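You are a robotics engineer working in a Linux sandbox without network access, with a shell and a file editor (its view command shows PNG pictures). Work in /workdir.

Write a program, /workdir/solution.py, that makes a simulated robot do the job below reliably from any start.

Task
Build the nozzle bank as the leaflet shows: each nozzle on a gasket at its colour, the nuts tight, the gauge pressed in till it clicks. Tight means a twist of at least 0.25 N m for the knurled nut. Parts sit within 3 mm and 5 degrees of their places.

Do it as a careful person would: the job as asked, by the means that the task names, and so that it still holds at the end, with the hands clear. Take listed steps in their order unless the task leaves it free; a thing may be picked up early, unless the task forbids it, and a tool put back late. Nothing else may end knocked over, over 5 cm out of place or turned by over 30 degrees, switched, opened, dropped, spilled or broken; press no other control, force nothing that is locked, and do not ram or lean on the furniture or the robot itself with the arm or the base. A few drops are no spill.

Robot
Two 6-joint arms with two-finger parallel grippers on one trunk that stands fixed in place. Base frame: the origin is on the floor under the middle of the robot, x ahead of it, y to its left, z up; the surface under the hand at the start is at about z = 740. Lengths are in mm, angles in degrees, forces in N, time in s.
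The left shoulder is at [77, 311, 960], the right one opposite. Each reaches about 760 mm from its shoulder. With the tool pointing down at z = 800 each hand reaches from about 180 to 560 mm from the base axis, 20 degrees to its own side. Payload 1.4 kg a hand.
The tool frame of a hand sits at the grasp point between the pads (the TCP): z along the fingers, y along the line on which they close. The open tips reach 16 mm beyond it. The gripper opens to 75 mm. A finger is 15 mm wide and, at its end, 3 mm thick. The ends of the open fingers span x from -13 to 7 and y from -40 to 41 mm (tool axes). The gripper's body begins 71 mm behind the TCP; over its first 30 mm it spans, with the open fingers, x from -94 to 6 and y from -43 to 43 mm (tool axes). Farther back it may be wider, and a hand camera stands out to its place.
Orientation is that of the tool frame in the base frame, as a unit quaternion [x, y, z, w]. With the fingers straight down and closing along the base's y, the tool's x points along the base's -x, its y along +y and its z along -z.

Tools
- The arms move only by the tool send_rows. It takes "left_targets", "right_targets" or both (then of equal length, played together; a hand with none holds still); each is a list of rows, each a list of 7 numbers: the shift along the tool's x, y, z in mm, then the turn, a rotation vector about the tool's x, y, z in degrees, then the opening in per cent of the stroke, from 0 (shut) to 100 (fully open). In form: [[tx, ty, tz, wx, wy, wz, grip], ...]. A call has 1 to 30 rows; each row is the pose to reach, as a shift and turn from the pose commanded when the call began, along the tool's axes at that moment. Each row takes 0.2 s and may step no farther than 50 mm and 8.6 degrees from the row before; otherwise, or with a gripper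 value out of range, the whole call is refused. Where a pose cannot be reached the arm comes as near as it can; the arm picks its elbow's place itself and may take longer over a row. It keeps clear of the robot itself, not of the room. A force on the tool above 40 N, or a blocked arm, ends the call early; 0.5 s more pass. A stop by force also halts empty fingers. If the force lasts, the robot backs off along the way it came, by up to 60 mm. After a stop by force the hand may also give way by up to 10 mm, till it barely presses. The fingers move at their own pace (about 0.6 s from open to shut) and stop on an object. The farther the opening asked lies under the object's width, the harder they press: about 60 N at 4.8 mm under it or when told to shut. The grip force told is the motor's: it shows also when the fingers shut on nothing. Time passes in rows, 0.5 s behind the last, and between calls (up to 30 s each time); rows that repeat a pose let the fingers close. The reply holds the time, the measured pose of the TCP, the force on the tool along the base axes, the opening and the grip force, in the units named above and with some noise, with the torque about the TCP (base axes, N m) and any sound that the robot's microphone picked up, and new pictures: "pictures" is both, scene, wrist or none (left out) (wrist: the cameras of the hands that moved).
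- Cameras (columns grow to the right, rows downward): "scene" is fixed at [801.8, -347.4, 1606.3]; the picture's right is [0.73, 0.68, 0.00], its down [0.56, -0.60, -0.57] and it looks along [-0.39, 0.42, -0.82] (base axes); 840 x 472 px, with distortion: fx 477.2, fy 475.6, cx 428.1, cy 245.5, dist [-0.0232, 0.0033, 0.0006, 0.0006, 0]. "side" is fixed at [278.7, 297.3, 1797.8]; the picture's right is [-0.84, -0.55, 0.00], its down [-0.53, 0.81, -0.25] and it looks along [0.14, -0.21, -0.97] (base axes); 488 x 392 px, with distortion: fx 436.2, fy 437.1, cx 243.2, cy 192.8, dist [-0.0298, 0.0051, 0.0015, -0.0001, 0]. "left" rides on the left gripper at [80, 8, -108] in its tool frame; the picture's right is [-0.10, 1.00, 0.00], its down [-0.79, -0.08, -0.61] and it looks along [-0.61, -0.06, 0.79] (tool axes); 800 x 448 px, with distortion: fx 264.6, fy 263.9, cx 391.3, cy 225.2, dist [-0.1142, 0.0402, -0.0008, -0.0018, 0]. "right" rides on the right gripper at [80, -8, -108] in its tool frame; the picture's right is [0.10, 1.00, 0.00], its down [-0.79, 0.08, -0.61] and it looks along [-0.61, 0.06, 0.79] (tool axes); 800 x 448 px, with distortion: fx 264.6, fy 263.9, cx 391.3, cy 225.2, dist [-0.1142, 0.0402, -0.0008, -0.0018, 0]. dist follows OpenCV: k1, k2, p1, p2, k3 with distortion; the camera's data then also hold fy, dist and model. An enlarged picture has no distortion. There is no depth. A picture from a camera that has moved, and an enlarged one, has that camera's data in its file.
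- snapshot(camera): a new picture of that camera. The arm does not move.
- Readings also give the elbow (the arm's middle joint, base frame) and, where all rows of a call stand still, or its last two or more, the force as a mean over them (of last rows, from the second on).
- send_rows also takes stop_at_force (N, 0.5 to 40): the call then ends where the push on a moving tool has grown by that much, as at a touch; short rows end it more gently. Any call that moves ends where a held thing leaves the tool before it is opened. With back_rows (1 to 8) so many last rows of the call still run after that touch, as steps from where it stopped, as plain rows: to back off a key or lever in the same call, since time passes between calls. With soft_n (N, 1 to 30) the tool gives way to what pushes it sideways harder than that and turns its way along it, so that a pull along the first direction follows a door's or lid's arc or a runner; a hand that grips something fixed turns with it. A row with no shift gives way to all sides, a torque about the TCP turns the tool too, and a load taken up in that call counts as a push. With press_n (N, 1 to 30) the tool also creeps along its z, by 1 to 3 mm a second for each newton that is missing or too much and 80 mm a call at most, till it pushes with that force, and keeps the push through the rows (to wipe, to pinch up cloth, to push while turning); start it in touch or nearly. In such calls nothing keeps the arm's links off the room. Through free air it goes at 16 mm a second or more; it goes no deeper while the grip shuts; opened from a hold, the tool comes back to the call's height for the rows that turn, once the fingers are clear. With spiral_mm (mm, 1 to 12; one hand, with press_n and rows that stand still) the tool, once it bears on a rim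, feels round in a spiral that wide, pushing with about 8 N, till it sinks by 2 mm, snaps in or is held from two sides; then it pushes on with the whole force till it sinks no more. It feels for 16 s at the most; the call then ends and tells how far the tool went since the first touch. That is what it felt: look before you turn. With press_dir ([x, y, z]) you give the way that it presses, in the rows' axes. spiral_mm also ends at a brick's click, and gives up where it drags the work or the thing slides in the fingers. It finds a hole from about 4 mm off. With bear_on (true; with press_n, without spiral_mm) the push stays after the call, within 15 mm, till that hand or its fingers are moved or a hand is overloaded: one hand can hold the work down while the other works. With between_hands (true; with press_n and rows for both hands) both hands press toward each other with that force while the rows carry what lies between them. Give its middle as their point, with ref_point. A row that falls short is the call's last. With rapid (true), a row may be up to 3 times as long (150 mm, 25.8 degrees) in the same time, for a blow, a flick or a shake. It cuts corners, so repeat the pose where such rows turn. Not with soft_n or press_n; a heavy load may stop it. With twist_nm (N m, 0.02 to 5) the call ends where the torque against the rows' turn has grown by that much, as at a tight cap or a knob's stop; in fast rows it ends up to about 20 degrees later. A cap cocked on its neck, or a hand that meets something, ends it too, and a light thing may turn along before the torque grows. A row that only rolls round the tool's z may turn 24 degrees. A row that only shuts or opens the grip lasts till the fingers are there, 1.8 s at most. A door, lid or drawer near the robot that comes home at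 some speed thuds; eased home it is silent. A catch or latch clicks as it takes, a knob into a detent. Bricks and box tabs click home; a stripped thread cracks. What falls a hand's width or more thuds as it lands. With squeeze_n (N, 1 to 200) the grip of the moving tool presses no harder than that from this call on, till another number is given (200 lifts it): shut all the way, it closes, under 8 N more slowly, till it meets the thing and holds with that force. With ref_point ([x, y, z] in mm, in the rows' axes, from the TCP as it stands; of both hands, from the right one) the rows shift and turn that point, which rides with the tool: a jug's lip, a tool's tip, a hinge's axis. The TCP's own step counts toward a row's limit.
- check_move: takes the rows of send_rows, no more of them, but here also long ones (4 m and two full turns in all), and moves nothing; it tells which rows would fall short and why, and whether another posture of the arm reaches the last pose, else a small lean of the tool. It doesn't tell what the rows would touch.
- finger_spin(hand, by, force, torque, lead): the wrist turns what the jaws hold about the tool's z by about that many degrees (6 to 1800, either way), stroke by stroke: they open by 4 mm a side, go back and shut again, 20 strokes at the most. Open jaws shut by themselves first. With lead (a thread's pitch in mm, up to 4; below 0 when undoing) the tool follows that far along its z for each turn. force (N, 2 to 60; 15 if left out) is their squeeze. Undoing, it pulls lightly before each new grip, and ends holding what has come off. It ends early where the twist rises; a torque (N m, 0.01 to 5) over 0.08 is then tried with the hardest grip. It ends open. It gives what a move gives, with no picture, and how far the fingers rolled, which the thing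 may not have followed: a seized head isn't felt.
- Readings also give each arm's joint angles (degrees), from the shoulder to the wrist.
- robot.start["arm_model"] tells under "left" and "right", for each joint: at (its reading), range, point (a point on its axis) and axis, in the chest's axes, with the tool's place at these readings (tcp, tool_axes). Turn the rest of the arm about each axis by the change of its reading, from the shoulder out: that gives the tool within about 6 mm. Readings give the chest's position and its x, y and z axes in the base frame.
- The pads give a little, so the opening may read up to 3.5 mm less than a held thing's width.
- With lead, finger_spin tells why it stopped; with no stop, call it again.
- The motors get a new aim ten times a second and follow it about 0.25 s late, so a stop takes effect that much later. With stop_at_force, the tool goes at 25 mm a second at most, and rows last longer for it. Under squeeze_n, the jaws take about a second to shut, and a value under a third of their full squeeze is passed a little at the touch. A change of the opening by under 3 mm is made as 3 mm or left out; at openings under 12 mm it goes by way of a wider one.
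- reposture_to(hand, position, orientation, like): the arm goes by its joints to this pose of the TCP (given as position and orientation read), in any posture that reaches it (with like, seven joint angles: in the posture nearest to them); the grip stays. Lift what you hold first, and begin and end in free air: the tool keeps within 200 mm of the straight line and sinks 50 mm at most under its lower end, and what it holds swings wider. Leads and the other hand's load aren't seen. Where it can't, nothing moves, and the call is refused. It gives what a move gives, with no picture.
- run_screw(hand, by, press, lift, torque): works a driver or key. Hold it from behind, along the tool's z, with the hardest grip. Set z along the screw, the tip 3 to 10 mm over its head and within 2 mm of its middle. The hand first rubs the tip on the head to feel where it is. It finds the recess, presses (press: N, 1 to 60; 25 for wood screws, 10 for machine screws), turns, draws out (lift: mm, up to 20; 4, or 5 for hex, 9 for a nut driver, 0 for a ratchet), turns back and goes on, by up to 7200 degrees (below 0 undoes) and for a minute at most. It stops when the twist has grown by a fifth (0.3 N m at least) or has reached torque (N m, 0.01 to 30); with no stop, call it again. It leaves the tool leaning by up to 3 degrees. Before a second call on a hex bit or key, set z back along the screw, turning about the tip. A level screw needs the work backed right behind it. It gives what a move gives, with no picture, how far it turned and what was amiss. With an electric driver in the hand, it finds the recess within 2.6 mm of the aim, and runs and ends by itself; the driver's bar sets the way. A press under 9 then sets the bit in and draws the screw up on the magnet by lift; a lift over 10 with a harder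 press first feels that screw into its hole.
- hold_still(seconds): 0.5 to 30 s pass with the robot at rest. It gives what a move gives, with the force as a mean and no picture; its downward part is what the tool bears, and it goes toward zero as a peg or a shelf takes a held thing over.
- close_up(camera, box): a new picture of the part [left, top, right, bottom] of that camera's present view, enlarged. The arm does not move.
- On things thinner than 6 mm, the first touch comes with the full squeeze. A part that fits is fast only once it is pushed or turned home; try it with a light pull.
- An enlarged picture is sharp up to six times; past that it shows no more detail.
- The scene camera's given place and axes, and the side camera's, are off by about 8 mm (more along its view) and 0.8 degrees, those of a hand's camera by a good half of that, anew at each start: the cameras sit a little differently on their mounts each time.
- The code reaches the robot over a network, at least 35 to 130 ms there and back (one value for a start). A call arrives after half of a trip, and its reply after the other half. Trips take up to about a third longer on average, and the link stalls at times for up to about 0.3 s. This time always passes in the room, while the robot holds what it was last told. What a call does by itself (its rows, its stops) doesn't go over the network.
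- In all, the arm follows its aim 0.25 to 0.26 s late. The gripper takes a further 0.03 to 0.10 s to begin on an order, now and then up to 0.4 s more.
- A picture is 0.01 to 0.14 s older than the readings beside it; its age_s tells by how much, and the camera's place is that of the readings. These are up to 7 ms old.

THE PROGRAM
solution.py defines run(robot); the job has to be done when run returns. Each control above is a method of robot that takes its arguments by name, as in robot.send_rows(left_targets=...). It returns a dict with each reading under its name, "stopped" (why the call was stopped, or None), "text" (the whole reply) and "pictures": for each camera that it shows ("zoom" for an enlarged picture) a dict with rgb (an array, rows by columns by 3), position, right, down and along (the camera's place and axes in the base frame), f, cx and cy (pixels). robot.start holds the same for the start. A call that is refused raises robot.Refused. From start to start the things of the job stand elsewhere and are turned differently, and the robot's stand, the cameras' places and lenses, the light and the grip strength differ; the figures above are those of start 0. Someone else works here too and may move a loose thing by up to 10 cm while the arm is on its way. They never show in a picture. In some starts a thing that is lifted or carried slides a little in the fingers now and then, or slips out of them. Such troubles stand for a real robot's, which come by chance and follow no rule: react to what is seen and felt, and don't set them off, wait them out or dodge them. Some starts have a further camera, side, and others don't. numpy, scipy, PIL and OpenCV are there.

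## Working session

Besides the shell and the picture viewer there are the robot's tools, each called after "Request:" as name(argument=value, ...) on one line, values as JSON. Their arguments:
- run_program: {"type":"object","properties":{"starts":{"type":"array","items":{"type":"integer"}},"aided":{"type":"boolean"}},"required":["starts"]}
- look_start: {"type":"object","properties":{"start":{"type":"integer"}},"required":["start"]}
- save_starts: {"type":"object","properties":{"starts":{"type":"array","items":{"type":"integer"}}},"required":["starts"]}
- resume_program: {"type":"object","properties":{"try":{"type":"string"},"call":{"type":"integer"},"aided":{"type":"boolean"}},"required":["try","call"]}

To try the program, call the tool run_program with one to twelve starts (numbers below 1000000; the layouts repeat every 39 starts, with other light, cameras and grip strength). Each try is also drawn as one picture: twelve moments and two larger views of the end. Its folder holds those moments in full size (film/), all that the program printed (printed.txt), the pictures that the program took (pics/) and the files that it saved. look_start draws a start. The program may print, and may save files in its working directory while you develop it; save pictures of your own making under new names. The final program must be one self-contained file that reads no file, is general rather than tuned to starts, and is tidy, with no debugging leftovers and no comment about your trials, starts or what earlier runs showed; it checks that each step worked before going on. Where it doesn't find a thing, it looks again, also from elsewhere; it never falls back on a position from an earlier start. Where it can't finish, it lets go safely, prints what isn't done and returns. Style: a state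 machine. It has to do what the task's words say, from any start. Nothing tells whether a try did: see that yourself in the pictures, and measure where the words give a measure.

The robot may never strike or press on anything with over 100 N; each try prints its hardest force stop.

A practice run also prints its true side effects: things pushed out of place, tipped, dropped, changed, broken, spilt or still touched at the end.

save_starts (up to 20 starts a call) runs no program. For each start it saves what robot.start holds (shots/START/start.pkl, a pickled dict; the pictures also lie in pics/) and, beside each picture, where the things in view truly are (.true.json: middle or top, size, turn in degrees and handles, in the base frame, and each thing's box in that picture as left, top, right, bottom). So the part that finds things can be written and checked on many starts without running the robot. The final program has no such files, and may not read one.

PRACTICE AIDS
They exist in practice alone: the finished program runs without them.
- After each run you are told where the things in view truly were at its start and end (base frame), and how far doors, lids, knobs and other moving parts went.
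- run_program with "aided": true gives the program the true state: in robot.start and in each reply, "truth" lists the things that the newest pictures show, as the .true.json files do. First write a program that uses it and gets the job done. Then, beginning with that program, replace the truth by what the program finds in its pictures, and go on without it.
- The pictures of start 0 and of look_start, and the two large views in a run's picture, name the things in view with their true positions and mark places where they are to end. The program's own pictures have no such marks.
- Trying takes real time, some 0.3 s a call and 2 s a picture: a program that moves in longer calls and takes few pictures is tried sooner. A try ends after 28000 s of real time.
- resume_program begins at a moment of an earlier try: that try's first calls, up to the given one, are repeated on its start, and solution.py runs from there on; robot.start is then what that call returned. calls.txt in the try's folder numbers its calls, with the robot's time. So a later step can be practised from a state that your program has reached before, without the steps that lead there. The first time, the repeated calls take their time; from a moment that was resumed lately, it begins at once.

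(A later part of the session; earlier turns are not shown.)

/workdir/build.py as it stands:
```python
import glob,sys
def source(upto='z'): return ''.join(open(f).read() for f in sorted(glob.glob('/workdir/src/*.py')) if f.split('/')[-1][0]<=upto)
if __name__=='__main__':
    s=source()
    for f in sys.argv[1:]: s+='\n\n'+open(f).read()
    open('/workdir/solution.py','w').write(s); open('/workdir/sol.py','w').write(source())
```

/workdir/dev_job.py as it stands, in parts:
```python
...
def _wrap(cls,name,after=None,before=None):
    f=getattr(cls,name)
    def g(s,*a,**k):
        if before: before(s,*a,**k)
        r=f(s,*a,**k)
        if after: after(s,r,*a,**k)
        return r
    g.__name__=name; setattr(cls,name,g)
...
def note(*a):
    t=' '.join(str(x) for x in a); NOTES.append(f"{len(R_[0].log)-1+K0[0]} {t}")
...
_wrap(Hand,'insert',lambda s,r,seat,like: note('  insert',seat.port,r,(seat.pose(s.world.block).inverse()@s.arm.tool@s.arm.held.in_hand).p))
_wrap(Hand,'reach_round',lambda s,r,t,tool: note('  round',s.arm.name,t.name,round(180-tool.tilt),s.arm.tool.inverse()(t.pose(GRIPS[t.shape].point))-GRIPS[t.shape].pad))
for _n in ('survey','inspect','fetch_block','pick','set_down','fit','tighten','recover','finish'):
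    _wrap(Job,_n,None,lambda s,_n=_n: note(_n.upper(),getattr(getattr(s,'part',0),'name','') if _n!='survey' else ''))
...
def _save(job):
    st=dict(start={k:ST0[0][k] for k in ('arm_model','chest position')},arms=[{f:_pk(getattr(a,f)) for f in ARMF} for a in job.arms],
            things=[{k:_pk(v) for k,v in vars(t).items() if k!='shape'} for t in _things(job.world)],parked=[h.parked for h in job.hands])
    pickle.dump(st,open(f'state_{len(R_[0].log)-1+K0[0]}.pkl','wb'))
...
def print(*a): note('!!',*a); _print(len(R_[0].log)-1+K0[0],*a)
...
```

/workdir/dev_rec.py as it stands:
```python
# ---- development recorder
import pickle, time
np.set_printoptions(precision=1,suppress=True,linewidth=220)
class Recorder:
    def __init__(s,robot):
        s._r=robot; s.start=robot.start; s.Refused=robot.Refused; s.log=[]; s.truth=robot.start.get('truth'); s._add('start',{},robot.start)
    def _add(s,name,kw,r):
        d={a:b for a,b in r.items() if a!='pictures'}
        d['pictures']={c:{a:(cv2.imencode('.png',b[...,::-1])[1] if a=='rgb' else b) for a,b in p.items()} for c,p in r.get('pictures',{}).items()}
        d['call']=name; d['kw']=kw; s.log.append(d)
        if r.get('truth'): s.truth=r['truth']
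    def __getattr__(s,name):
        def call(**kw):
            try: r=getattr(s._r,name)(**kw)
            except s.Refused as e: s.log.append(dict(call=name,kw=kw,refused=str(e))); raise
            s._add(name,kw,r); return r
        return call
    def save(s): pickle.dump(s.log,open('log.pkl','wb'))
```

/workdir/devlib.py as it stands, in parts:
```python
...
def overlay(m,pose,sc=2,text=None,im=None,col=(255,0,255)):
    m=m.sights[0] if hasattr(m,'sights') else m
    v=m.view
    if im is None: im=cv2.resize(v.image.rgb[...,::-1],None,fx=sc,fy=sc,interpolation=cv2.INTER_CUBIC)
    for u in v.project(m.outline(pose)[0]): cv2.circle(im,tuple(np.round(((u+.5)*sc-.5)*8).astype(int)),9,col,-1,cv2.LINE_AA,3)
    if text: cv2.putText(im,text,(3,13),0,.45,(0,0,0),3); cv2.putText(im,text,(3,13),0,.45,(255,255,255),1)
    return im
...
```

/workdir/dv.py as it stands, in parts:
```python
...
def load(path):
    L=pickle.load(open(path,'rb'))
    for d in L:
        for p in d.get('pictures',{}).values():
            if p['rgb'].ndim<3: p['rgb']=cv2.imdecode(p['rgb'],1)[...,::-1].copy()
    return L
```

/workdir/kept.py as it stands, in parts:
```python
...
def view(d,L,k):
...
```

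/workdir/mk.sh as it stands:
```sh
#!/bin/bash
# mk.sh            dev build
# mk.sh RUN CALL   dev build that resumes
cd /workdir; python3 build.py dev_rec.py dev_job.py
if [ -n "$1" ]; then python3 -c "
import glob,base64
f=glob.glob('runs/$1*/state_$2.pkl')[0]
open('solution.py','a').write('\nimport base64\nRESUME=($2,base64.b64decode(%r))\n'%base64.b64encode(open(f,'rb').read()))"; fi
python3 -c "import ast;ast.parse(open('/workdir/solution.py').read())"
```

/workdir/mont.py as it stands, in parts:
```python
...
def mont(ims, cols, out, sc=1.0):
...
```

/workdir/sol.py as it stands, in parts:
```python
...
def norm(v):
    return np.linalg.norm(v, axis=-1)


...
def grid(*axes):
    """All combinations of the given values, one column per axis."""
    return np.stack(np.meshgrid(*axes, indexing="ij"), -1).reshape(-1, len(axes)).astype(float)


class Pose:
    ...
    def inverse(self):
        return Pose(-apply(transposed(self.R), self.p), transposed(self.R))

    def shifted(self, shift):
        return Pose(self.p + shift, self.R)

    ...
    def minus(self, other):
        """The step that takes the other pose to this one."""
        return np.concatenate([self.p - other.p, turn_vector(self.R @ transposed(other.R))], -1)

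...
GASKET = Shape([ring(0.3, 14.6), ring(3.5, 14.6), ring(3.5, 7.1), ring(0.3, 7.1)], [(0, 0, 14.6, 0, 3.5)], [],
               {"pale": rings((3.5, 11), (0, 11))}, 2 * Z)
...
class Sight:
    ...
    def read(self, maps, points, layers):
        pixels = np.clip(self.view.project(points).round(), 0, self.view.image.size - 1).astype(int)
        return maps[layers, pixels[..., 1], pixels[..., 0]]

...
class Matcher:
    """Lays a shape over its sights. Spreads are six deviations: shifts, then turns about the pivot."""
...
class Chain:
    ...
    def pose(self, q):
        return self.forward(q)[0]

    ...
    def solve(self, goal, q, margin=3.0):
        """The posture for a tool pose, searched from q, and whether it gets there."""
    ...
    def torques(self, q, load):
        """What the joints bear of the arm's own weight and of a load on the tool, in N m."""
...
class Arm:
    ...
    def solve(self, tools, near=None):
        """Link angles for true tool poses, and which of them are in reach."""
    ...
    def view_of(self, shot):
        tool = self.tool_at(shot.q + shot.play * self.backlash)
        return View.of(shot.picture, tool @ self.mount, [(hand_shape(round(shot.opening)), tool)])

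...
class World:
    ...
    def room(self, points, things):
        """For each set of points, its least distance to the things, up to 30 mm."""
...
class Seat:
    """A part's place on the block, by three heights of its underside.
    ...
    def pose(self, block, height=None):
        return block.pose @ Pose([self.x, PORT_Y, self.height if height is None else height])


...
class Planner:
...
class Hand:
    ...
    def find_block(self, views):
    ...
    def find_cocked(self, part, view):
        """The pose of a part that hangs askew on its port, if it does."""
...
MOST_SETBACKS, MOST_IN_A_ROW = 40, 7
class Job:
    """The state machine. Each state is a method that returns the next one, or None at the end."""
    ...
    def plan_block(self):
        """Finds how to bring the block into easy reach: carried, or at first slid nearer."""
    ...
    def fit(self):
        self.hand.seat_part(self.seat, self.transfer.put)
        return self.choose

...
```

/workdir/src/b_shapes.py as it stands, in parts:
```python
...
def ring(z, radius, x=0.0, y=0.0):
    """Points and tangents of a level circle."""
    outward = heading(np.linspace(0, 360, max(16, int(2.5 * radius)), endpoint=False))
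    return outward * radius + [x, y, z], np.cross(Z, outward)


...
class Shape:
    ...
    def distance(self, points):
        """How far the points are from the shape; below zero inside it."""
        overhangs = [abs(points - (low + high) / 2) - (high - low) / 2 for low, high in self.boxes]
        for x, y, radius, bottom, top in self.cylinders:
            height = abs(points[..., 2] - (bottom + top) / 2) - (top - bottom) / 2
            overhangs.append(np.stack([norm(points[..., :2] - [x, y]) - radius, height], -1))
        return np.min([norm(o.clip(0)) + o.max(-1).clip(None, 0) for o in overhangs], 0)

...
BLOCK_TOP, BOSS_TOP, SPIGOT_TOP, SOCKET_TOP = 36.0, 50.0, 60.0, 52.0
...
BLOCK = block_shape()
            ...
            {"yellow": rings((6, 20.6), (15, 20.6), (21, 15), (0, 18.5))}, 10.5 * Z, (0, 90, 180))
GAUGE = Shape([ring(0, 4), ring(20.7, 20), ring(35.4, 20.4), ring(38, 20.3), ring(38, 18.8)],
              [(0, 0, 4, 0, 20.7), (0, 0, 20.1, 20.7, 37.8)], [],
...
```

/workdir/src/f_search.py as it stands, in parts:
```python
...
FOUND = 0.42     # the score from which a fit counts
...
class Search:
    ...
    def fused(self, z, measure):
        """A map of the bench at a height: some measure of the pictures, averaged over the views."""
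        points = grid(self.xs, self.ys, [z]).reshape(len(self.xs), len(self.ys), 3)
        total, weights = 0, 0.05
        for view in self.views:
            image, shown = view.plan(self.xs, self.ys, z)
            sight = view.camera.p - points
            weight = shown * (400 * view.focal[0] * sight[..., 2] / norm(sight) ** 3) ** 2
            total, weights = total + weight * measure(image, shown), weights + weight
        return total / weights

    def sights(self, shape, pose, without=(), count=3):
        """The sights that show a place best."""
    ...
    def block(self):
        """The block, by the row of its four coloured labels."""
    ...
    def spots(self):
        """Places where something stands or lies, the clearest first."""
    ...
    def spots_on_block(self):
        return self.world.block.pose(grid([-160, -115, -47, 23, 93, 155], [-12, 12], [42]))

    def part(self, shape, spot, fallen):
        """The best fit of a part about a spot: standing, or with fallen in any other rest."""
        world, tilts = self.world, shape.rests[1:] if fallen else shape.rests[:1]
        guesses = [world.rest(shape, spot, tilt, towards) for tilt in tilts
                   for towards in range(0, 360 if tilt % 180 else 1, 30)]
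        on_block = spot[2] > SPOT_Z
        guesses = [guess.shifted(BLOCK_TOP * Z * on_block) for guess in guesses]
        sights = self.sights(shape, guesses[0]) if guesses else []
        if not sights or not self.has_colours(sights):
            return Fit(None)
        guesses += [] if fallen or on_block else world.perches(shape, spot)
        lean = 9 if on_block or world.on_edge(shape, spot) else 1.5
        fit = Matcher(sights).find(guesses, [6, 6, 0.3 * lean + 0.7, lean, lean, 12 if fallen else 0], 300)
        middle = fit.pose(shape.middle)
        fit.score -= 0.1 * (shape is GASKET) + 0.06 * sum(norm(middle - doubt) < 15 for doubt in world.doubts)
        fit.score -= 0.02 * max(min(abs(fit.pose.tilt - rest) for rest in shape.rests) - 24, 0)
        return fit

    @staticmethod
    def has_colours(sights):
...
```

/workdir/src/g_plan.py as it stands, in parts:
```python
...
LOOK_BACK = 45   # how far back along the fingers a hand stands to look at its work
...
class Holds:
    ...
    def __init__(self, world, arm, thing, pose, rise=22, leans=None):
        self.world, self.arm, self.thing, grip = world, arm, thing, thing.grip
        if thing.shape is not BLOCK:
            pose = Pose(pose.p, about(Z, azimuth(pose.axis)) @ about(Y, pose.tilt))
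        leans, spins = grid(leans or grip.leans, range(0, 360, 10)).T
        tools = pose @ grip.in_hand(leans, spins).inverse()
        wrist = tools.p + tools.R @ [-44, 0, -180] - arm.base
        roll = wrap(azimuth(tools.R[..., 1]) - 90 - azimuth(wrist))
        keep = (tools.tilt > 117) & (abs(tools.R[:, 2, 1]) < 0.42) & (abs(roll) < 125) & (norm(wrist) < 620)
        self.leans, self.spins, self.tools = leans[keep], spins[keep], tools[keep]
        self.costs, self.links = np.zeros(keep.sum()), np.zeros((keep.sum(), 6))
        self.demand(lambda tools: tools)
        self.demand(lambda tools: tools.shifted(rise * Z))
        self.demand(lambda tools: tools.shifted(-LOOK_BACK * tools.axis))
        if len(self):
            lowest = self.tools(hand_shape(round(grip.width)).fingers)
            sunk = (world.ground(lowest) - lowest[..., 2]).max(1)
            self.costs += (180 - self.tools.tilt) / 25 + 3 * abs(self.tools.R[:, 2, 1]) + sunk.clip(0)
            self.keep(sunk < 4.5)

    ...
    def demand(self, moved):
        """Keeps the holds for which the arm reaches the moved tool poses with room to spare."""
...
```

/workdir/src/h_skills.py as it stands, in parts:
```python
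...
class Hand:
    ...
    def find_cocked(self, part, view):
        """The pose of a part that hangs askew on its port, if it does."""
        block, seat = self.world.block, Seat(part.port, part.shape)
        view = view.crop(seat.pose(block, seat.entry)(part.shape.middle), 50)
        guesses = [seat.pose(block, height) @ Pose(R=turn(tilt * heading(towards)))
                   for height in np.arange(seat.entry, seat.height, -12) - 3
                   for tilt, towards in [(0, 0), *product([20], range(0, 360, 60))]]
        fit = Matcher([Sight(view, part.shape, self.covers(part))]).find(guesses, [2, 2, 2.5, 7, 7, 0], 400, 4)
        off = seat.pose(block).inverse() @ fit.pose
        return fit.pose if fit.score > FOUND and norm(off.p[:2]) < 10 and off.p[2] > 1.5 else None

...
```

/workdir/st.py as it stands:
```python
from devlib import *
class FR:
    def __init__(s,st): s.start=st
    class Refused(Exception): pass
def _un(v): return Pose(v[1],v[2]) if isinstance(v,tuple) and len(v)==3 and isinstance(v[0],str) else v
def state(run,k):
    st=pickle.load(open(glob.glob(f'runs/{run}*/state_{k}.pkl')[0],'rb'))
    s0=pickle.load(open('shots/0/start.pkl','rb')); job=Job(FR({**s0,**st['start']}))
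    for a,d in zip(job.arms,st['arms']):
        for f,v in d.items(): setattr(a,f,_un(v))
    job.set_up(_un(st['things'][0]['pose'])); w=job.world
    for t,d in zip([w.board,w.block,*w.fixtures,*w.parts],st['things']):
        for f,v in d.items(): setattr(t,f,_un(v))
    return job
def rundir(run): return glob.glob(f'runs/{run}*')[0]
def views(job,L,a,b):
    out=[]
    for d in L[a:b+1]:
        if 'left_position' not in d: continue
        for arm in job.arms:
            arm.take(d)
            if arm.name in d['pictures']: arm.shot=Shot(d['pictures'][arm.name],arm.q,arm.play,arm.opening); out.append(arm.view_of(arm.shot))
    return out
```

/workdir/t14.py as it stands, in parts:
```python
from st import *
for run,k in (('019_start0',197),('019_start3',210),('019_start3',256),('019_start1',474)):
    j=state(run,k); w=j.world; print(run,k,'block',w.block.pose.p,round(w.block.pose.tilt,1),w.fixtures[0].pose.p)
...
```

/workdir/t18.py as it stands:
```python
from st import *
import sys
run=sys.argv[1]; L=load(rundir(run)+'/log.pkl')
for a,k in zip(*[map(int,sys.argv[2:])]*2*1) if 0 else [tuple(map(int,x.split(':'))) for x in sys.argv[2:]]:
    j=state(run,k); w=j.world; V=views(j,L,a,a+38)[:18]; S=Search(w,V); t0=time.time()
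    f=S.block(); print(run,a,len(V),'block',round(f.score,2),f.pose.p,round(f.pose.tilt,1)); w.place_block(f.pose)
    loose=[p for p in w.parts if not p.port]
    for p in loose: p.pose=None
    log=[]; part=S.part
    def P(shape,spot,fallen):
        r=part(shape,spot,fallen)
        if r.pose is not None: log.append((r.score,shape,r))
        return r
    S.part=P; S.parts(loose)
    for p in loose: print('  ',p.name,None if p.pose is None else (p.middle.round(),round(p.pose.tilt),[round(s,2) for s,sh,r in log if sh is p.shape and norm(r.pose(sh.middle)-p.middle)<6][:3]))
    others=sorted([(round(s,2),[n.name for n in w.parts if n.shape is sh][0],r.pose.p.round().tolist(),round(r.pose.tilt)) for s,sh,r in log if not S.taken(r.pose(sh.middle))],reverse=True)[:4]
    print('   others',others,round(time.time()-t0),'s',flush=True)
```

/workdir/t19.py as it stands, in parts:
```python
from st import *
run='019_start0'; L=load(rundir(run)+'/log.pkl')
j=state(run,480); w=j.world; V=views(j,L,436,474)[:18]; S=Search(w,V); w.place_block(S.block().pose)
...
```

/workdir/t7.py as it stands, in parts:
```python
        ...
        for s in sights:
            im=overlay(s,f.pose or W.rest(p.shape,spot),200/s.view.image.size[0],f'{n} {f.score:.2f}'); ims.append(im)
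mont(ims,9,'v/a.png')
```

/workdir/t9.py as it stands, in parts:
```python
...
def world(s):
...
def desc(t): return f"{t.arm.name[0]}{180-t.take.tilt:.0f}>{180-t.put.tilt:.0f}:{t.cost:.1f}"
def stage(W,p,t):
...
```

View /workdir/v/a.png

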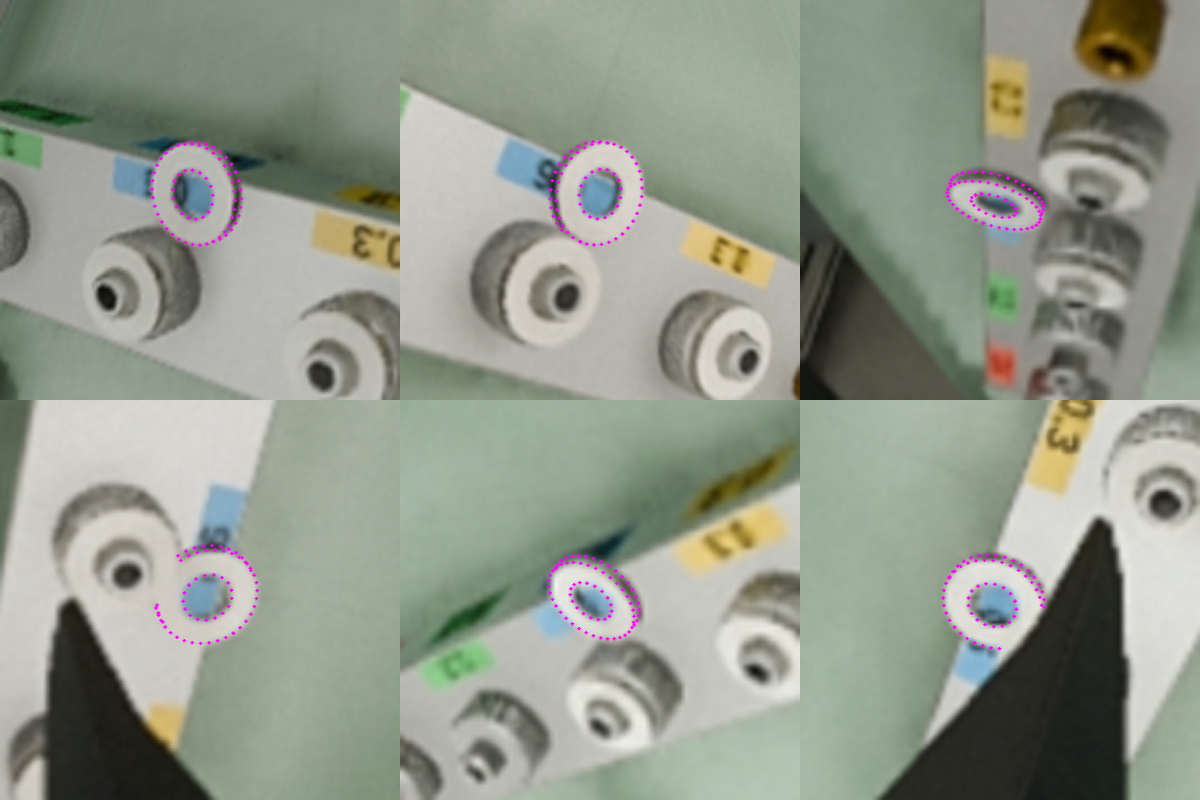

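```bash
cd /workdir; python3 - <<'E'
f=open('src/f_search.py').read()
f=f.replace('''        return self.world.block.pose(grid([-160, -115, -47, 23, 93, 155], [-12, 12], [42]))
''','''        spots = grid(np.arange(-160, 161, 16), [-24, -8, 8, 24], [BOSS_TOP - 2])
        return self.world.block.pose(spots[BLOCK.distance(spots) > 8])
''')
open('src/f_search.py','w').write(f)
b=open('src/b_shapes.py').read()
b=b.replace("[ring(0, 4), ring(20.7, 20), ring(35.4, 20.4), ring(38, 20.3), ring(38, 18.8)]","[ring(0, 4), ring(20.7, 19.8), ring(36, 20.3), ring(37.5, 20.3), ring(38.3, 18.7)]")
open('src/b_shapes.py','w').write(b)
E
cat > t20.py <<'E'
from st import *
ims=[]
for run,ks,k,port,kind in (('019_start0',133,154,'blue','g'),('019_start3',141,163,'blue','g'),('019_start1',374,424,'yellow','n'),('019_start0',113,133,'green','g'),('019_start3',141,163,'yellow','g'),('019_start0',113,133,'yellow','u')):
    L=load(rundir(run)+'/log.pkl'); j=state(run,ks); w=j.world; V=views(j,L,k-3,k-1)
    arm=[a for a in j.arms if a.name in L[k-1]['pictures']][0]; h=j.hands[j.arms.index(arm)]
    close=arm.view_of(arm.shot._replace(picture=L[k]['pictures']['zoom'])); h.find_block([V[-1],close])
    p=[g for g in w.gaskets if not g.port][0] if kind=='g' else w.nuts[0] if kind=='u' else w.nozzles[0]; p.port=port; p.pose=Seat(port,p.shape).pose(w.block)
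    last=[]; F=Matcher.find
    def find(s,*a,**k): r=F(s,*a,**k); last.append((s,r)); return r
    Matcher.find=find; t0=time.time(); r=h.find_cocked(p,close); Matcher.find=F; m,f=last[-1]; off=Seat(port,p.shape).pose(w.block).inverse()@f.pose
    print(run,k,r is not None,round(f.score,2),off.p,round(off.tilt),round(time.time()-t0,1))
    ims.append(overlay(m,f.pose,400/m.sights[0].view.image.size[0],f'{f.score:.2f}'))
mont(ims,3,'v/a.png')
E
python3 t20.py; (python3 t18.py 019_start1 260:297 | grep 'gauge (' > v/o1.txt 2>&1 &) ; python3 t18.py 019_start0 436:480 | grep 'gauge (\|gasket\|others'; cat v/o1.txt
```

```text
019_start0 154 True 0.74 [-0.88 -1.23  5.63] 20 0.2
019_start3 163 True 0.7 [-1.5   0.82  5.73] 28 0.2
019_start1 424 True 0.66 [ 3.02 -1.08  4.44] 20 0.2
019_start0 133 False 0.0 [0. 0. 7.] 0 0.0
019_start3 163 True 0.56 [3.74 5.08 7.01] 4 0.2
019_start0 133 False 0.1 [ 0.81 -0.95 47.02] 44 0.5
   gasket (array([452., -70., 759.]), 0, [np.float64(0.64)])
   gasket (array([281., -10., 779.]), 1, [np.float64(0.62), np.float64(0.62)])
   gauge (array([ 355., -164.,  765.]), 0, [np.float64(0.53)])
   others [(np.float64(0.55), 'gasket', [269.0, -167.0, 775.0], 7), (np.float64(0.47), 'gasket', [288.0, -101.0, 778.0], 12), (np.float64(0.4), 'gasket', [702.0, 335.0, 750.0], 21), (np.float64(0.28), 'gauge', [719.0, 291.0, 744.0], 9)] 33 s
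   gauge (array([ 397., -223.,  779.]), 0, [np.float64(0.54)])
```

View /workdir/v/a.png

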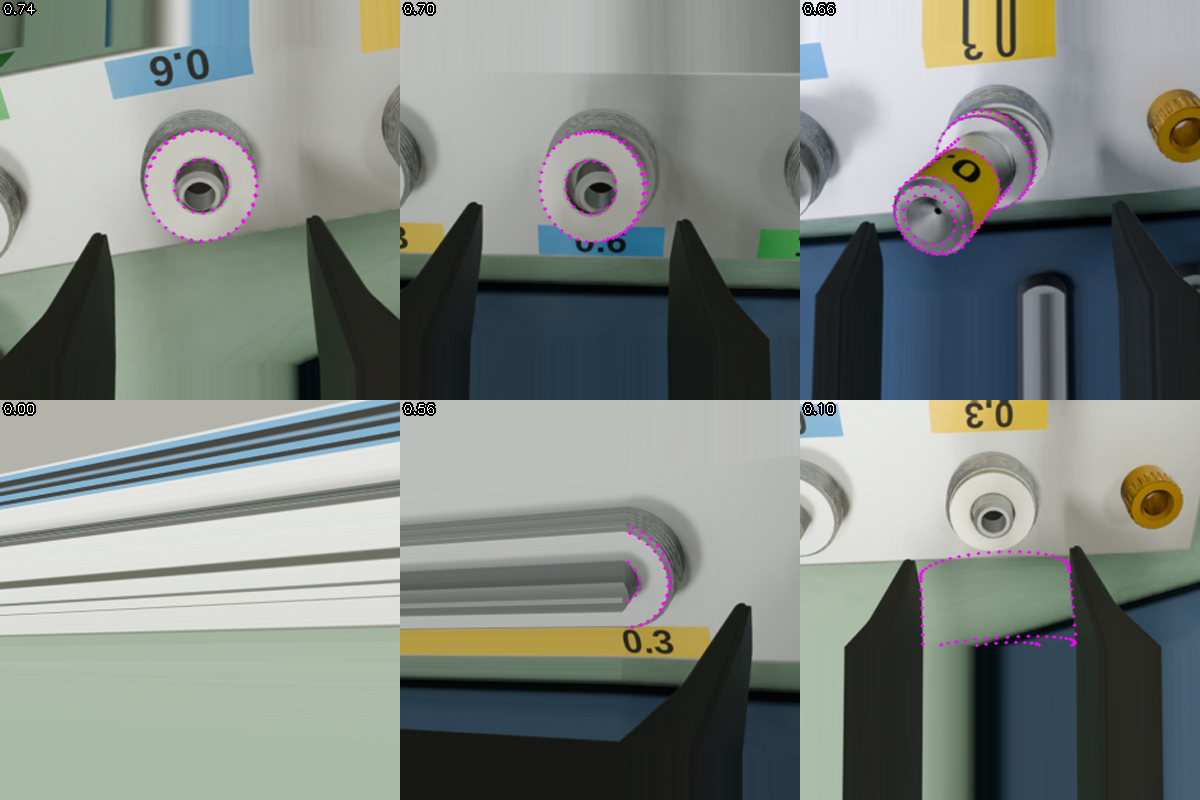

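```bash
cd /workdir; python3 - <<'E'
def sub(f,a,b):
    s=open('src/'+f).read(); assert s.count(a)==1,(f,a,s.count(a)); open('src/'+f,'w').write(s.replace(a,b))
sub('f_search.py','''        return fit

    @staticmethod''','''        fit.score -= 0.1 * max(-2 - world.room(fit.pose(shape.hull), [world.block]), 0)
        return fit

    @staticmethod''')
sub('h_skills.py','''        return fit.pose if fit.score > FOUND and norm(off.p[:2]) < 10 and off.p[2] > 1.5 else None''','''        bare_boss = part.shape is GASKET and off.tilt < 8
        return fit.pose if fit.score > FOUND and norm(off.p[:2]) < 10 and off.p[2] > 1.5 and not bare_boss else None''')
E
cat > t21.py <<'E'
from t9 import *
for s in map(int,sys.argv[1:]):
    W,A=world(s); j=Job.__new__(Job); j.world=W; j.arms=A; j.planner=Planner(W,A); out=[]; t0=time.time()
    for n in range(6):
        try: st=j.plan_block().__name__
        except Lost: out.append('LOST'); break
        t=j.transfer
        if st=='pick': out.append(f'move {j.part.name} {desc(t)}'); stage(W,j.part,t); continue
        q=t.arm.solve(t.take)[0]
        out.append(f"{st} {t.port} {desc(t)} tau {t.arm.chain.torques(q,15)[1]:.1f} el {q[2]:.0f} by {j.station.minus(W.block.pose)[[0,1,5]].round()}"); W.block.pose=j.station
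        if st=='fetch_block': break
    print(s,' | '.join(out),f'{time.time()-t0:.0f}s',flush=True)
E
(python3 t21.py $(seq 0 13) > v/o1.txt 2>&1 &); python3 t21.py $(seq 14 28) > v/o2.txt 2>&1; sleep 5; cat v/o1.txt v/o2.txt
```

```text
0 fetch_block blue l36>36:3.1 tau 20.7 el 72 by [-262.  -59.  -10.] 0s
1 fetch_block blue l16>16:1.4 tau 19.5 el 64 by [-234. -169.   -2.] 1s
2 fetch_block blue r36>36:4.4 tau 20.9 el 70 by [-272.  184.   -2.] 2s
3 fetch_block blue r36>36:4.2 tau 20.4 el 71 by [-260.  139.    0.] 0s
4 slide_block blue l36>36:1.7 tau 23.3 el 30 by [-90.   0.  -3.] | fetch_block blue l32>32:1.4 tau 20.1 el 75 by [-230.  -75.  -11.] 3s
5 fetch_block blue l36>36:3.8 tau 20.3 el 73 by [-246.  -64.    0.] 1s
6 fetch_block blue l16>16:2.1 tau 19.7 el 61 by [-282. -157.   24.] 1s
7 fetch_block blue l36>36:3.7 tau 20.6 el 74 by [-252.   24.  -16.] 1s
8 fetch_block blue l36>36:4.4 tau 20.7 el 64 by [-284.  -48.   19.] 3s
9 slide_block blue l28>28:1.3 tau 22.0 el 44 by [-30.  20.   0.] | fetch_block blue l36>36:3.6 tau 20.0 el 74 by [-263.  -77.    0.] 8s
10 fetch_block blue l36>36:5.4 tau 20.9 el 68 by [-255.   46.    3.] 2s
11 slide_block blue l36>36:1.7 tau 23.2 el 33 by [-100.  -20.   -9.] | fetch_block blue l32>32:1.3 tau 19.9 el 76 by [-171.  -70.    0.] 3s
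12 slide_block blue l24>24:1.2 tau 21.6 el 45 by [-60.  40.   0.] | fetch_block blue l12>12:1.2 tau 19.8 el 56 by [-227. -101.   16.] 9s
13 fetch_block blue l8>8:0.3 tau 18.9 el 62 by [-193.   33.    0.] 1s
14 fetch_block blue l36>36:4.3 tau 21.0 el 69 by [-293. -167.   -6.] 2s
15 slide_block blue l28>28:1.4 tau 22.4 el 36 by [-50. 100.  -9.] | fetch_block blue l24>24:2.0 tau 19.9 el 68 by [-290. -241.  -17.] 5s
16 fetch_block blue l24>24:2.5 tau 19.7 el 70 by [-235.  -47.   -2.] 1s
17 slide_block blue l44>44:2.0 tau 23.7 el 31 by [-80.  60.   0.] | fetch_block blue l36>36:4.1 tau 20.3 el 71 by [-271.  -88.   -2.] 3s
18 fetch_block blue l32>32:4.5 tau 20.5 el 66 by [-293. -158.    0.] 0s
19 fetch_block blue l12>12:1.3 tau 19.8 el 56 by [-229. -120.   -1.] 1s
20 move yellow nozzle l0>0:0.0 | slide_block green l44>44:2.7 tau 24.0 el 28 by [-120.  120.    2.] | fetch_block blue l24>24:2.7 tau 20.1 el 66 by [-259. -132.   -0.] 5s
21 fetch_block blue l8>8:1.7 tau 19.8 el 50 by [-217.  -16.   -8.] 1s
22 slide_block blue l28>28:1.3 tau 22.5 el 34 by [-50.  60.   0.] | fetch_block blue l24>24:1.1 tau 19.9 el 69 by [-236.  -42.   -7.] 7s
23 fetch_block blue l36>36:3.1 tau 20.6 el 73 by [-279. -113.   -6.] 0s
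24 fetch_block blue l8>8:1.2 tau 19.6 el 54 by [-249. -175.   -5.] 1s
25 move green nozzle l0>0:0.0 | fetch_block blue l24>24:2.9 tau 20.1 el 65 by [-281. -145.   -9.] 3s
26 fetch_block blue l36>36:4.4 tau 21.1 el 68 by [-265.  -52.   -1.] 2s
27 fetch_block blue r36>36:4.7 tau 20.2 el 77 by [-272.  -27.   22.] 1s
28 fetch_block blue l36>36:4.3 tau 21.1 el 68 by [-261.  -71.    0.] 2s
```

```bash
cd /workdir; python3 - <<'E'
def sub(f,a,b):
    s=open('src/'+f).read(); assert s.count(a)==1,(f,a,s.count(a)); open('src/'+f,'w').write(s.replace(a,b))
sub('g_plan.py','''        self.demand(lambda tools: tools)
        self.demand(lambda tools: tools.shifted(rise * Z))
        self.demand(lambda tools: tools.shifted(-LOOK_BACK * tools.axis))
''','''        self.demand(lambda tools: tools.shifted(rise * Z))
        self.demand(lambda tools: tools.shifted(-LOOK_BACK * tools.axis))
        self.demand(lambda tools: tools)
''')
E
(python3 t21.py $(seq 0 13) > v/o1.txt 2>&1 &); python3 t21.py $(seq 14 28) > v/o2.txt 2>&1; sleep 8; cat v/o1.txt v/o2.txt | sed 's/_block//g'
```

```text
0 slide blue l24>24:1.2 tau 21.7 el 45 by [-20. 100.   0.] | fetch blue l28>28:1.5 tau 19.0 el 81 by [-242. -159.  -10.] 9s
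1 fetch blue l20>20:2.1 tau 19.2 el 72 by [-234. -169.   -2.] 1s
2 move nut r0>0:0.0 | slide blue r28>28:1.3 tau 21.7 el 48 by [-80. -40.   0.] | fetch blue r16>16:1.2 tau 19.0 el 68 by [-224.  182.  -10.] 16s
3 slide blue r24>24:1.2 tau 21.3 el 49 by [-90.  80.   0.] | fetch blue l12>12:1.7 tau 19.5 el 59 by [-170.   59.    0.] 10s
4 slide blue l40>40:1.9 tau 23.0 el 47 by [-90.   0.  -3.] | fetch blue l36>36:3.1 tau 19.7 el 83 by [-230.  -75.  -11.] 3s
5 fetch blue l36>36:4.0 tau 20.0 el 81 by [-214.  -50.   -8.] 4s
6 fetch blue l24>24:3.0 tau 19.0 el 76 by [-282. -157.   24.] 1s
7 slide blue l28>28:1.3 tau 21.5 el 49 by [-20. -20.   0.] | fetch blue r36>36:6.2 tau 20.0 el 74 by [-232.   44.  -16.] 12s
8 slide blue l24>24:1.2 tau 21.2 el 52 by [-60.   0.   0.] | fetch blue l24>24:2.7 tau 19.2 el 69 by [-240.  -62.   11.] 8s
9 slide blue l28>28:1.4 tau 21.9 el 47 by [-30.  20.   0.] | fetch blue l36>36:3.9 tau 19.7 el 82 by [-247.  -91.   -8.] 8s
14 slide blue l28>28:1.3 tau 21.8 el 47 by [-50.  40. -14.] | fetch blue l24>24:3.6 tau 19.7 el 69 by [-275. -249.   -0.] 6s
15 slide blue l32>32:1.5 tau 22.1 el 46 by [-50. 100.  -9.] | fetch blue l36>36:2.9 tau 19.1 el 84 by [-290. -241.  -17.] 6s
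16 fetch blue l36>36:3.5 tau 18.9 el 85 by [-235.  -47.   -2.] 1s
17 slide blue l44>44:2.3 tau 23.4 el 46 by [-80.  60.   0.] | fetch blue l36>36:4.4 tau 19.9 el 81 by [-239. -102.   -2.] 5s
18 slide blue l20>20:1.0 tau 21.3 el 45 by [-30.   0.   0.] | fetch blue l24>24:3.7 tau 19.7 el 70 by [-263. -158.    0.] 7s
19 fetch blue l20>20:2.0 tau 19.1 el 73 by [-229. -120.   -1.] 1s
20 move yellow nozzle l0>0:0.0 | slide green l44>44:3.6 tau 23.9 el 36 by [-120.  120.    2.] | fetch blue l36>36:4.2 tau 19.4 el 79 by [-259. -132.   -0.] 4s
21 fetch blue l8>8:2.3 tau 19.8 el 51 by [-217.  -16.   -8.] 1s
22 slide blue l32>32:1.5 tau 22.1 el 49 by [-50.  60.   0.] | fetch blue l32>32:2.5 tau 19.2 el 83 by [-236.  -42.   -7.] 6s
23 slide blue l24>24:1.2 tau 21.7 el 45 by [-50.  40.  18.] | fetch blue l28>28:1.2 tau 19.0 el 82 by [-229. -153.  -24.] 7s
24 fetch blue l8>8:1.8 tau 19.6 el 54 by [-249. -175.   -5.] 1s
25 move green nozzle l0>0:0.0 | fetch blue l28>28:4.8 tau 19.9 el 70 by [-281. -145.   -9.] 2s
26 slide blue l28>28:1.4 tau 21.9 el 44 by [-30.  60.   0.] | fetch blue l36>36:4.3 tau 19.4 el 79 by [-259. -112.   -1.] 8s
27 slide blue l28>28:1.3 tau 21.8 el 49 by [-50. -60.  15.] | fetch blue r8>8:1.6 tau 19.5 el 55 by [-222.   33.    7.] 13s
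28 slide blue l28>28:1.4 tau 21.9 el 47 by [-30.  20.   0.] | fetch blue l36>36:4.7 tau 19.8 el 78 by [-255.  -91.    0.] 8s
```

```bash
cd /workdir; python3 - <<'E'
s=open('dev_job.py').read()
s=s.replace("if k!='shape'}","if k not in ('shape','grip')}").replace("GRIPS[t.shape]","t.grip")
s=s.replace("('survey','inspect','fetch_block',","('survey','inspect','slide_block','fetch_block',")
s=s.replace("ARMF=(","_wrap(Hand,'leave_block',lambda s,r: note('  left block',s.world.block.pose.p,round(s.world.block.pose.yaw)))\n_wrap(Job,'take_block',lambda s,r: note('  to',s.station.p,round(s.station.yaw)))\nMOST_IN_A_ROW,MOST_SETBACKS=3,7\nARMF=(")
open('dev_job.py','w').write(s)
E
./mk.sh; (for i in $(seq 1 60); do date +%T; free -m | sed -n 2p; ps -eo rss,pcpu,cputime,args --sort=-rss | head -4 | cut -c1-100; sleep 20; done > v/mon.txt 2>&1 &)
```

```text
(no output)
```

Request:
run_program(starts=[0,1,2,3,4,10,13,20], aided=true)

```text
start 0: the simulator could not run this start; take another

start 1: the simulator could not run this start; take another

start 2: the simulator could not run this start; take another

start 3: the program ran to its end; ended at 1922 s after 801 calls; force stops 0; side effects: none; picture: runs/020_start3/film.png
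truly, at the start (base frame, mm): manifold block middle [568.0, -30.0, 778.0], turned 90.0 degrees; white gasket middle [400.0, 223.0, 759.0], turned -90.0 degrees; yellow nozzle middle [460.0, 290.0, 769.0], turned -90.0 degrees; white gasket middle [400.0, 161.0, 759.0], turned -90.0 degrees; blue nozzle middle [264.0, 308.0, 761.0], turned -69.0 degrees; white gasket middle [400.0, 2.0, 759.0], turned -90.0 degrees; green nozzle middle [386.0, 273.0, 769.0], turned -73.0 degrees; white gasket middle [400.0, -60.0, 759.0], turned -90.0 degrees; red nozzle middle [427.0, 414.0, 769.0], turned -88.0 degrees; knurled nut middle [352.0, -190.0, 755.0], turned -166.0 degrees; knurled nut middle [181.0, -196.0, 750.0], turned 138.0 degrees; knurled nut middle [472.0, -197.0, 758.0], turned -90.0 degrees; knurled nut middle [489.0, -289.0, 758.0], turned -14.0 degrees; vacuum gauge middle [299.0, -124.0, 759.0], turned 111.0 degrees; nozzle bank board middle [518.0, 55.0, 754.0], turned -90.0 degrees
truly, at the end (base frame, mm): manifold block middle [344.0, 334.0, 774.0], turned -178.0 degrees; white gasket middle [227.0, 327.0, 793.0], turned 8.0 degrees; yellow nozzle middle [436.0, 334.0, 822.0], turned 8.0 degrees; white gasket middle [296.0, 329.0, 795.0], turned -13.0 degrees; blue nozzle middle [366.0, 331.0, 820.0], turned -14.0 degrees; white gasket middle [367.0, 331.0, 797.0], turned 16.0 degrees; green nozzle middle [296.0, 330.0, 818.0], turned 27.0 degrees; white gasket middle [437.0, 333.0, 799.0], turned 8.0 degrees; red nozzle middle [226.0, 327.0, 816.0], turned 1.0 degrees; knurled nut middle [227.0, 327.0, 793.0], turned -145.0 degrees; knurled nut middle [297.0, 329.0, 795.0], turned -162.0 degrees; knurled nut middle [367.0, 331.0, 797.0], turned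 -16.0 degrees; knurled nut middle [437.0, 333.0, 799.0], turned 62.0 degrees; vacuum gauge middle [493.0, 335.0, 806.0], turned -75.0 degrees; gas meter middle [190.0, -735.0, 940.0], turned 180.0 degrees; dust cap middle [255.0, -750.0, 1075.0], turned -180.0 degrees
58 Setback: the right arm was stopped: stopped in row 16 (right hand): the arm was blocked; the commanded pose is now the measured one
134 Setback: the gasket does not go on
329 Setback: the right arm was stopped: stopped in row 6 (right hand): the held thing left the tool; the commanded pose is now the measured one
751 Setback: the block is not where it was
759 Setback: the gauge is not where it was
798 Setback: the block is nowhere to be seen
801 Not done: press in the gauge at the gauge port

start 4: the simulator could not run this start; take another

start 10: the program ran to its end; ended at 2012 s after 855 calls; force stops 0; side effects: none; picture: runs/020_start10/film.png
truly, at the start (base frame, mm): manifold block middle [572.0, 49.0, 778.0], turned 87.0 degrees; white gasket middle [402.0, 237.0, 759.0], turned -89.0 degrees; yellow nozzle middle [449.0, 284.0, 769.0], turned 9.0 degrees; white gasket middle [403.0, 175.0, 759.0], turned -89.0 degrees; blue nozzle middle [245.0, 330.0, 761.0], turned 29.0 degrees; white gasket middle [404.0, 16.0, 759.0], turned -89.0 degrees; green nozzle middle [343.0, 337.0, 752.0], turned -79.0 degrees; white gasket middle [405.0, -46.0, 759.0], turned -89.0 degrees; red nozzle middle [464.0, 359.0, 769.0], turned 152.0 degrees; knurled nut middle [287.0, -224.0, 750.0], turned -147.0 degrees; knurled nut middle [292.0, -308.0, 750.0], turned -65.0 degrees; knurled nut middle [523.0, -180.0, 758.0], turned 106.0 degrees; knurled nut middle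 [514.0, -257.0, 758.0], turned 72.0 degrees; vacuum gauge middle [317.0, -143.0, 759.0], turned 26.0 degrees; gas meter middle [190.0, -735.0, 940.0], turned 180.0 degrees; nozzle bank board middle [522.0, 70.0, 754.0], turned -89.0 degrees
truly, at the end (base frame, mm): manifold block middle [310.0, 89.0, 770.0], turned 89.0 degrees; white gasket middle [308.0, 206.0, 792.0], turned -168.0 degrees; yellow nozzle middle [305.0, -4.0, 815.0], turned 18.0 degrees; blue nozzle middle [306.0, 66.0, 815.0], turned 28.0 degrees; white gasket middle [306.0, 66.0, 792.0], turned -78.0 degrees; green nozzle middle [307.0, 136.0, 815.0], turned -56.0 degrees; white gasket middle [305.0, -4.0, 792.0], turned -100.0 degrees; red nozzle middle [308.0, 206.0, 815.0], turned 154.0 degrees; knurled nut middle [307.0, 136.0, 792.0], turned 146.0 degrees; knurled nut middle [305.0, -4.0, 792.0], turned -81.0 degrees; knurled nut middle [308.0, 206.0, 792.0], turned 131.0 degrees; knurled nut middle [306.0, 66.0, 792.0], turned 134.0 degrees; vacuum gauge middle [317.0, -143.0, 759.0], turned 26.0 degrees; gas meter middle [190.0, -735.0, 940.0], turned 180.0 degrees; dust cap middle [255.0, -750.0, 1075.0], turned -180.0 degrees
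51 Setback: the block is not where it was
141 Setback: the gasket does not go on
207 Setback: the gasket does not go on
276 Setback: the gasket does not go on
350 Setback: the gasket does not go on
517 Setback: the nut is not where it was
852 Setback: the left arm was stopped: out of reach
855 Not done: tighten the nut at the yellow port; press in the gauge at the gauge port

start 13: the simulator could not run this start; take another

start 20: the program ran to its end; ended at 279 s after 121 calls; force stops 0; side effects: none; picture: runs/020_start20/film.png
truly, at the start (base frame, mm): manifold block middle [687.0, 23.0, 778.0], turned 88.0 degrees; white gasket middle [504.0, 225.0, 759.0], turned -90.0 degrees; yellow nozzle middle [559.0, 251.0, 769.0], turned 155.0 degrees; white gasket middle [504.0, 163.0, 759.0], turned -90.0 degrees; blue nozzle middle [433.0, 339.0, 752.0], turned 81.0 degrees; white gasket middle [504.0, 4.0, 759.0], turned -90.0 degrees; green nozzle middle [379.0, 230.0, 761.0], turned 155.0 degrees; white gasket middle [504.0, -58.0, 759.0], turned -90.0 degrees; red nozzle middle [564.0, 362.0, 769.0], turned -90.0 degrees; knurled nut middle [475.0, -205.0, 758.0], turned 48.0 degrees; knurled nut middle [517.0, -311.0, 756.0], turned -36.0 degrees; knurled nut middle [624.0, -186.0, 758.0], turned -91.0 degrees; knurled nut middle [658.0, -284.0, 758.0], turned 174.0 degrees; vacuum gauge middle [443.0, -117.0, 759.0], turned -17.0 degrees; gas meter middle [290.0, -735.0, 940.0], turned 180.0 degrees; dust cap middle [225.0, -750.0, 1075.0], turned -180.0 degrees
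truly, at the end (base frame, mm): manifold block middle [687.0, 23.0, 778.0], turned 88.0 degrees; white gasket middle [504.0, 225.0, 759.0], turned -90.0 degrees; yellow nozzle middle [559.0, 251.0, 769.0], turned 155.0 degrees; white gasket middle [504.0, 163.0, 759.0], turned -90.0 degrees; blue nozzle middle [433.0, 339.0, 752.0], turned 81.0 degrees; white gasket middle [504.0, 4.0, 759.0], turned -90.0 degrees; green nozzle middle [379.0, 230.0, 761.0], turned 155.0 degrees; white gasket middle [504.0, -58.0, 759.0], turned -90.0 degrees; red nozzle middle [564.0, 362.0, 769.0], turned -90.0 degrees; knurled nut middle [475.0, -205.0, 758.0], turned 48.0 degrees; knurled nut middle [517.0, -311.0, 756.0], turned -36.0 degrees; knurled nut middle [624.0, -186.0, 758.0], turned -91.0 degrees; knurled nut middle [658.0, -284.0, 758.0], turned 174.0 degrees; vacuum gauge middle [443.0, -117.0, 759.0], turned -17.0 degrees; gas meter middle [290.0, -735.0, 940.0], turned 180.0 degrees; dust cap middle [225.0, -750.0, 1075.0], turned -180.0 degrees
38 Setback: the block is nowhere to be seen
78 Setback: the block is nowhere to be seen
118 Setback: the block is nowhere to be seen
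121 Not done: find the block, and all that follows
```

```bash
cd /workdir && ls && wc -l src/*.py && tail -30 v/mon.txt; free -m
```

```text
aims.py
build.py
cal.py
calls.py
col0.py
dev0.py
dev_job.py
dev_rec.py
devlib.py
dv.py
fitdev.py
geo0.py
geo1.py
geo2.py
kept.py
kin.py
kp.py
lay.py
mk.sh
mont.py
pics
replay.py
runs
shots
show.py
sol.py
solution.py
src
src_bak1
src_bak2
st.py
start0
t1.py
t10.py
t11.py
t12.py
t13.py
t14.py
t15.py
t16.py
t17.py
t18.py
t19.py
t2.py
t20.py
t21.py
t3.py
t4.py
t5.py
t6.py
t7.py
t8.py
t9.py
t_board.py
t_fing.py
t_fr.py
t_fr2.py
t_fr3.py
t_kin.py
t_sb.py
v
x1.py
x2.py
   137 src/a_base.py
   219 src/b_shapes.py
   296 src/c_vision.py
   287 src/d_arm.py
   180 src/e_world.py
   124 src/f_search.py
   272 src/g_plan.py
   393 src/h_skills.py
   232 src/i_job.py
  2140 total
03:47:19
Mem:            3984        1689        2309          13         206        2294
  RSS %CPU     TIME COMMAND
16428  0.3 00:01:30 /process_api --firecracker-init --addr 0.0.0.0:2024 --max-ws-buffer-size 32768 -
03:47:39
Mem:            3984        1690        2306          13         208        2294
  RSS %CPU     TIME COMMAND
17280  0.3 00:01:30 /process_api --firecracker-init --addr 0.0.0.0:2024 --max-ws-buffer-size 32768 -
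03:47:59
Mem:            3984        1691        2304          13         209        2293
  RSS %CPU     TIME COMMAND
16444  0.3 00:01:30 /process_api --firecracker-init --addr 0.0.0.0:2024 --max-ws-buffer-size 32768 -
03:48:19
Mem:            3984        1690        2304          13         210        2294
  RSS %CPU     TIME COMMAND
17468  0.3 00:01:30 /process_api --firecracker-init --addr 0.0.0.0:2024 --max-ws-buffer-size 32768 -
03:48:39
Mem:            3984        1692        2319          13         192        2292
  RSS %CPU     TIME COMMAND
17260  0.3 00:01:31 /process_api --firecracker-init --addr 0.0.0.0:2024 --max-ws-buffer-size 32768 -
               total        used        free      shared  buff/cache   available
Mem:            3984         310        3556          13         340        3673
Swap:              0           0           0
```

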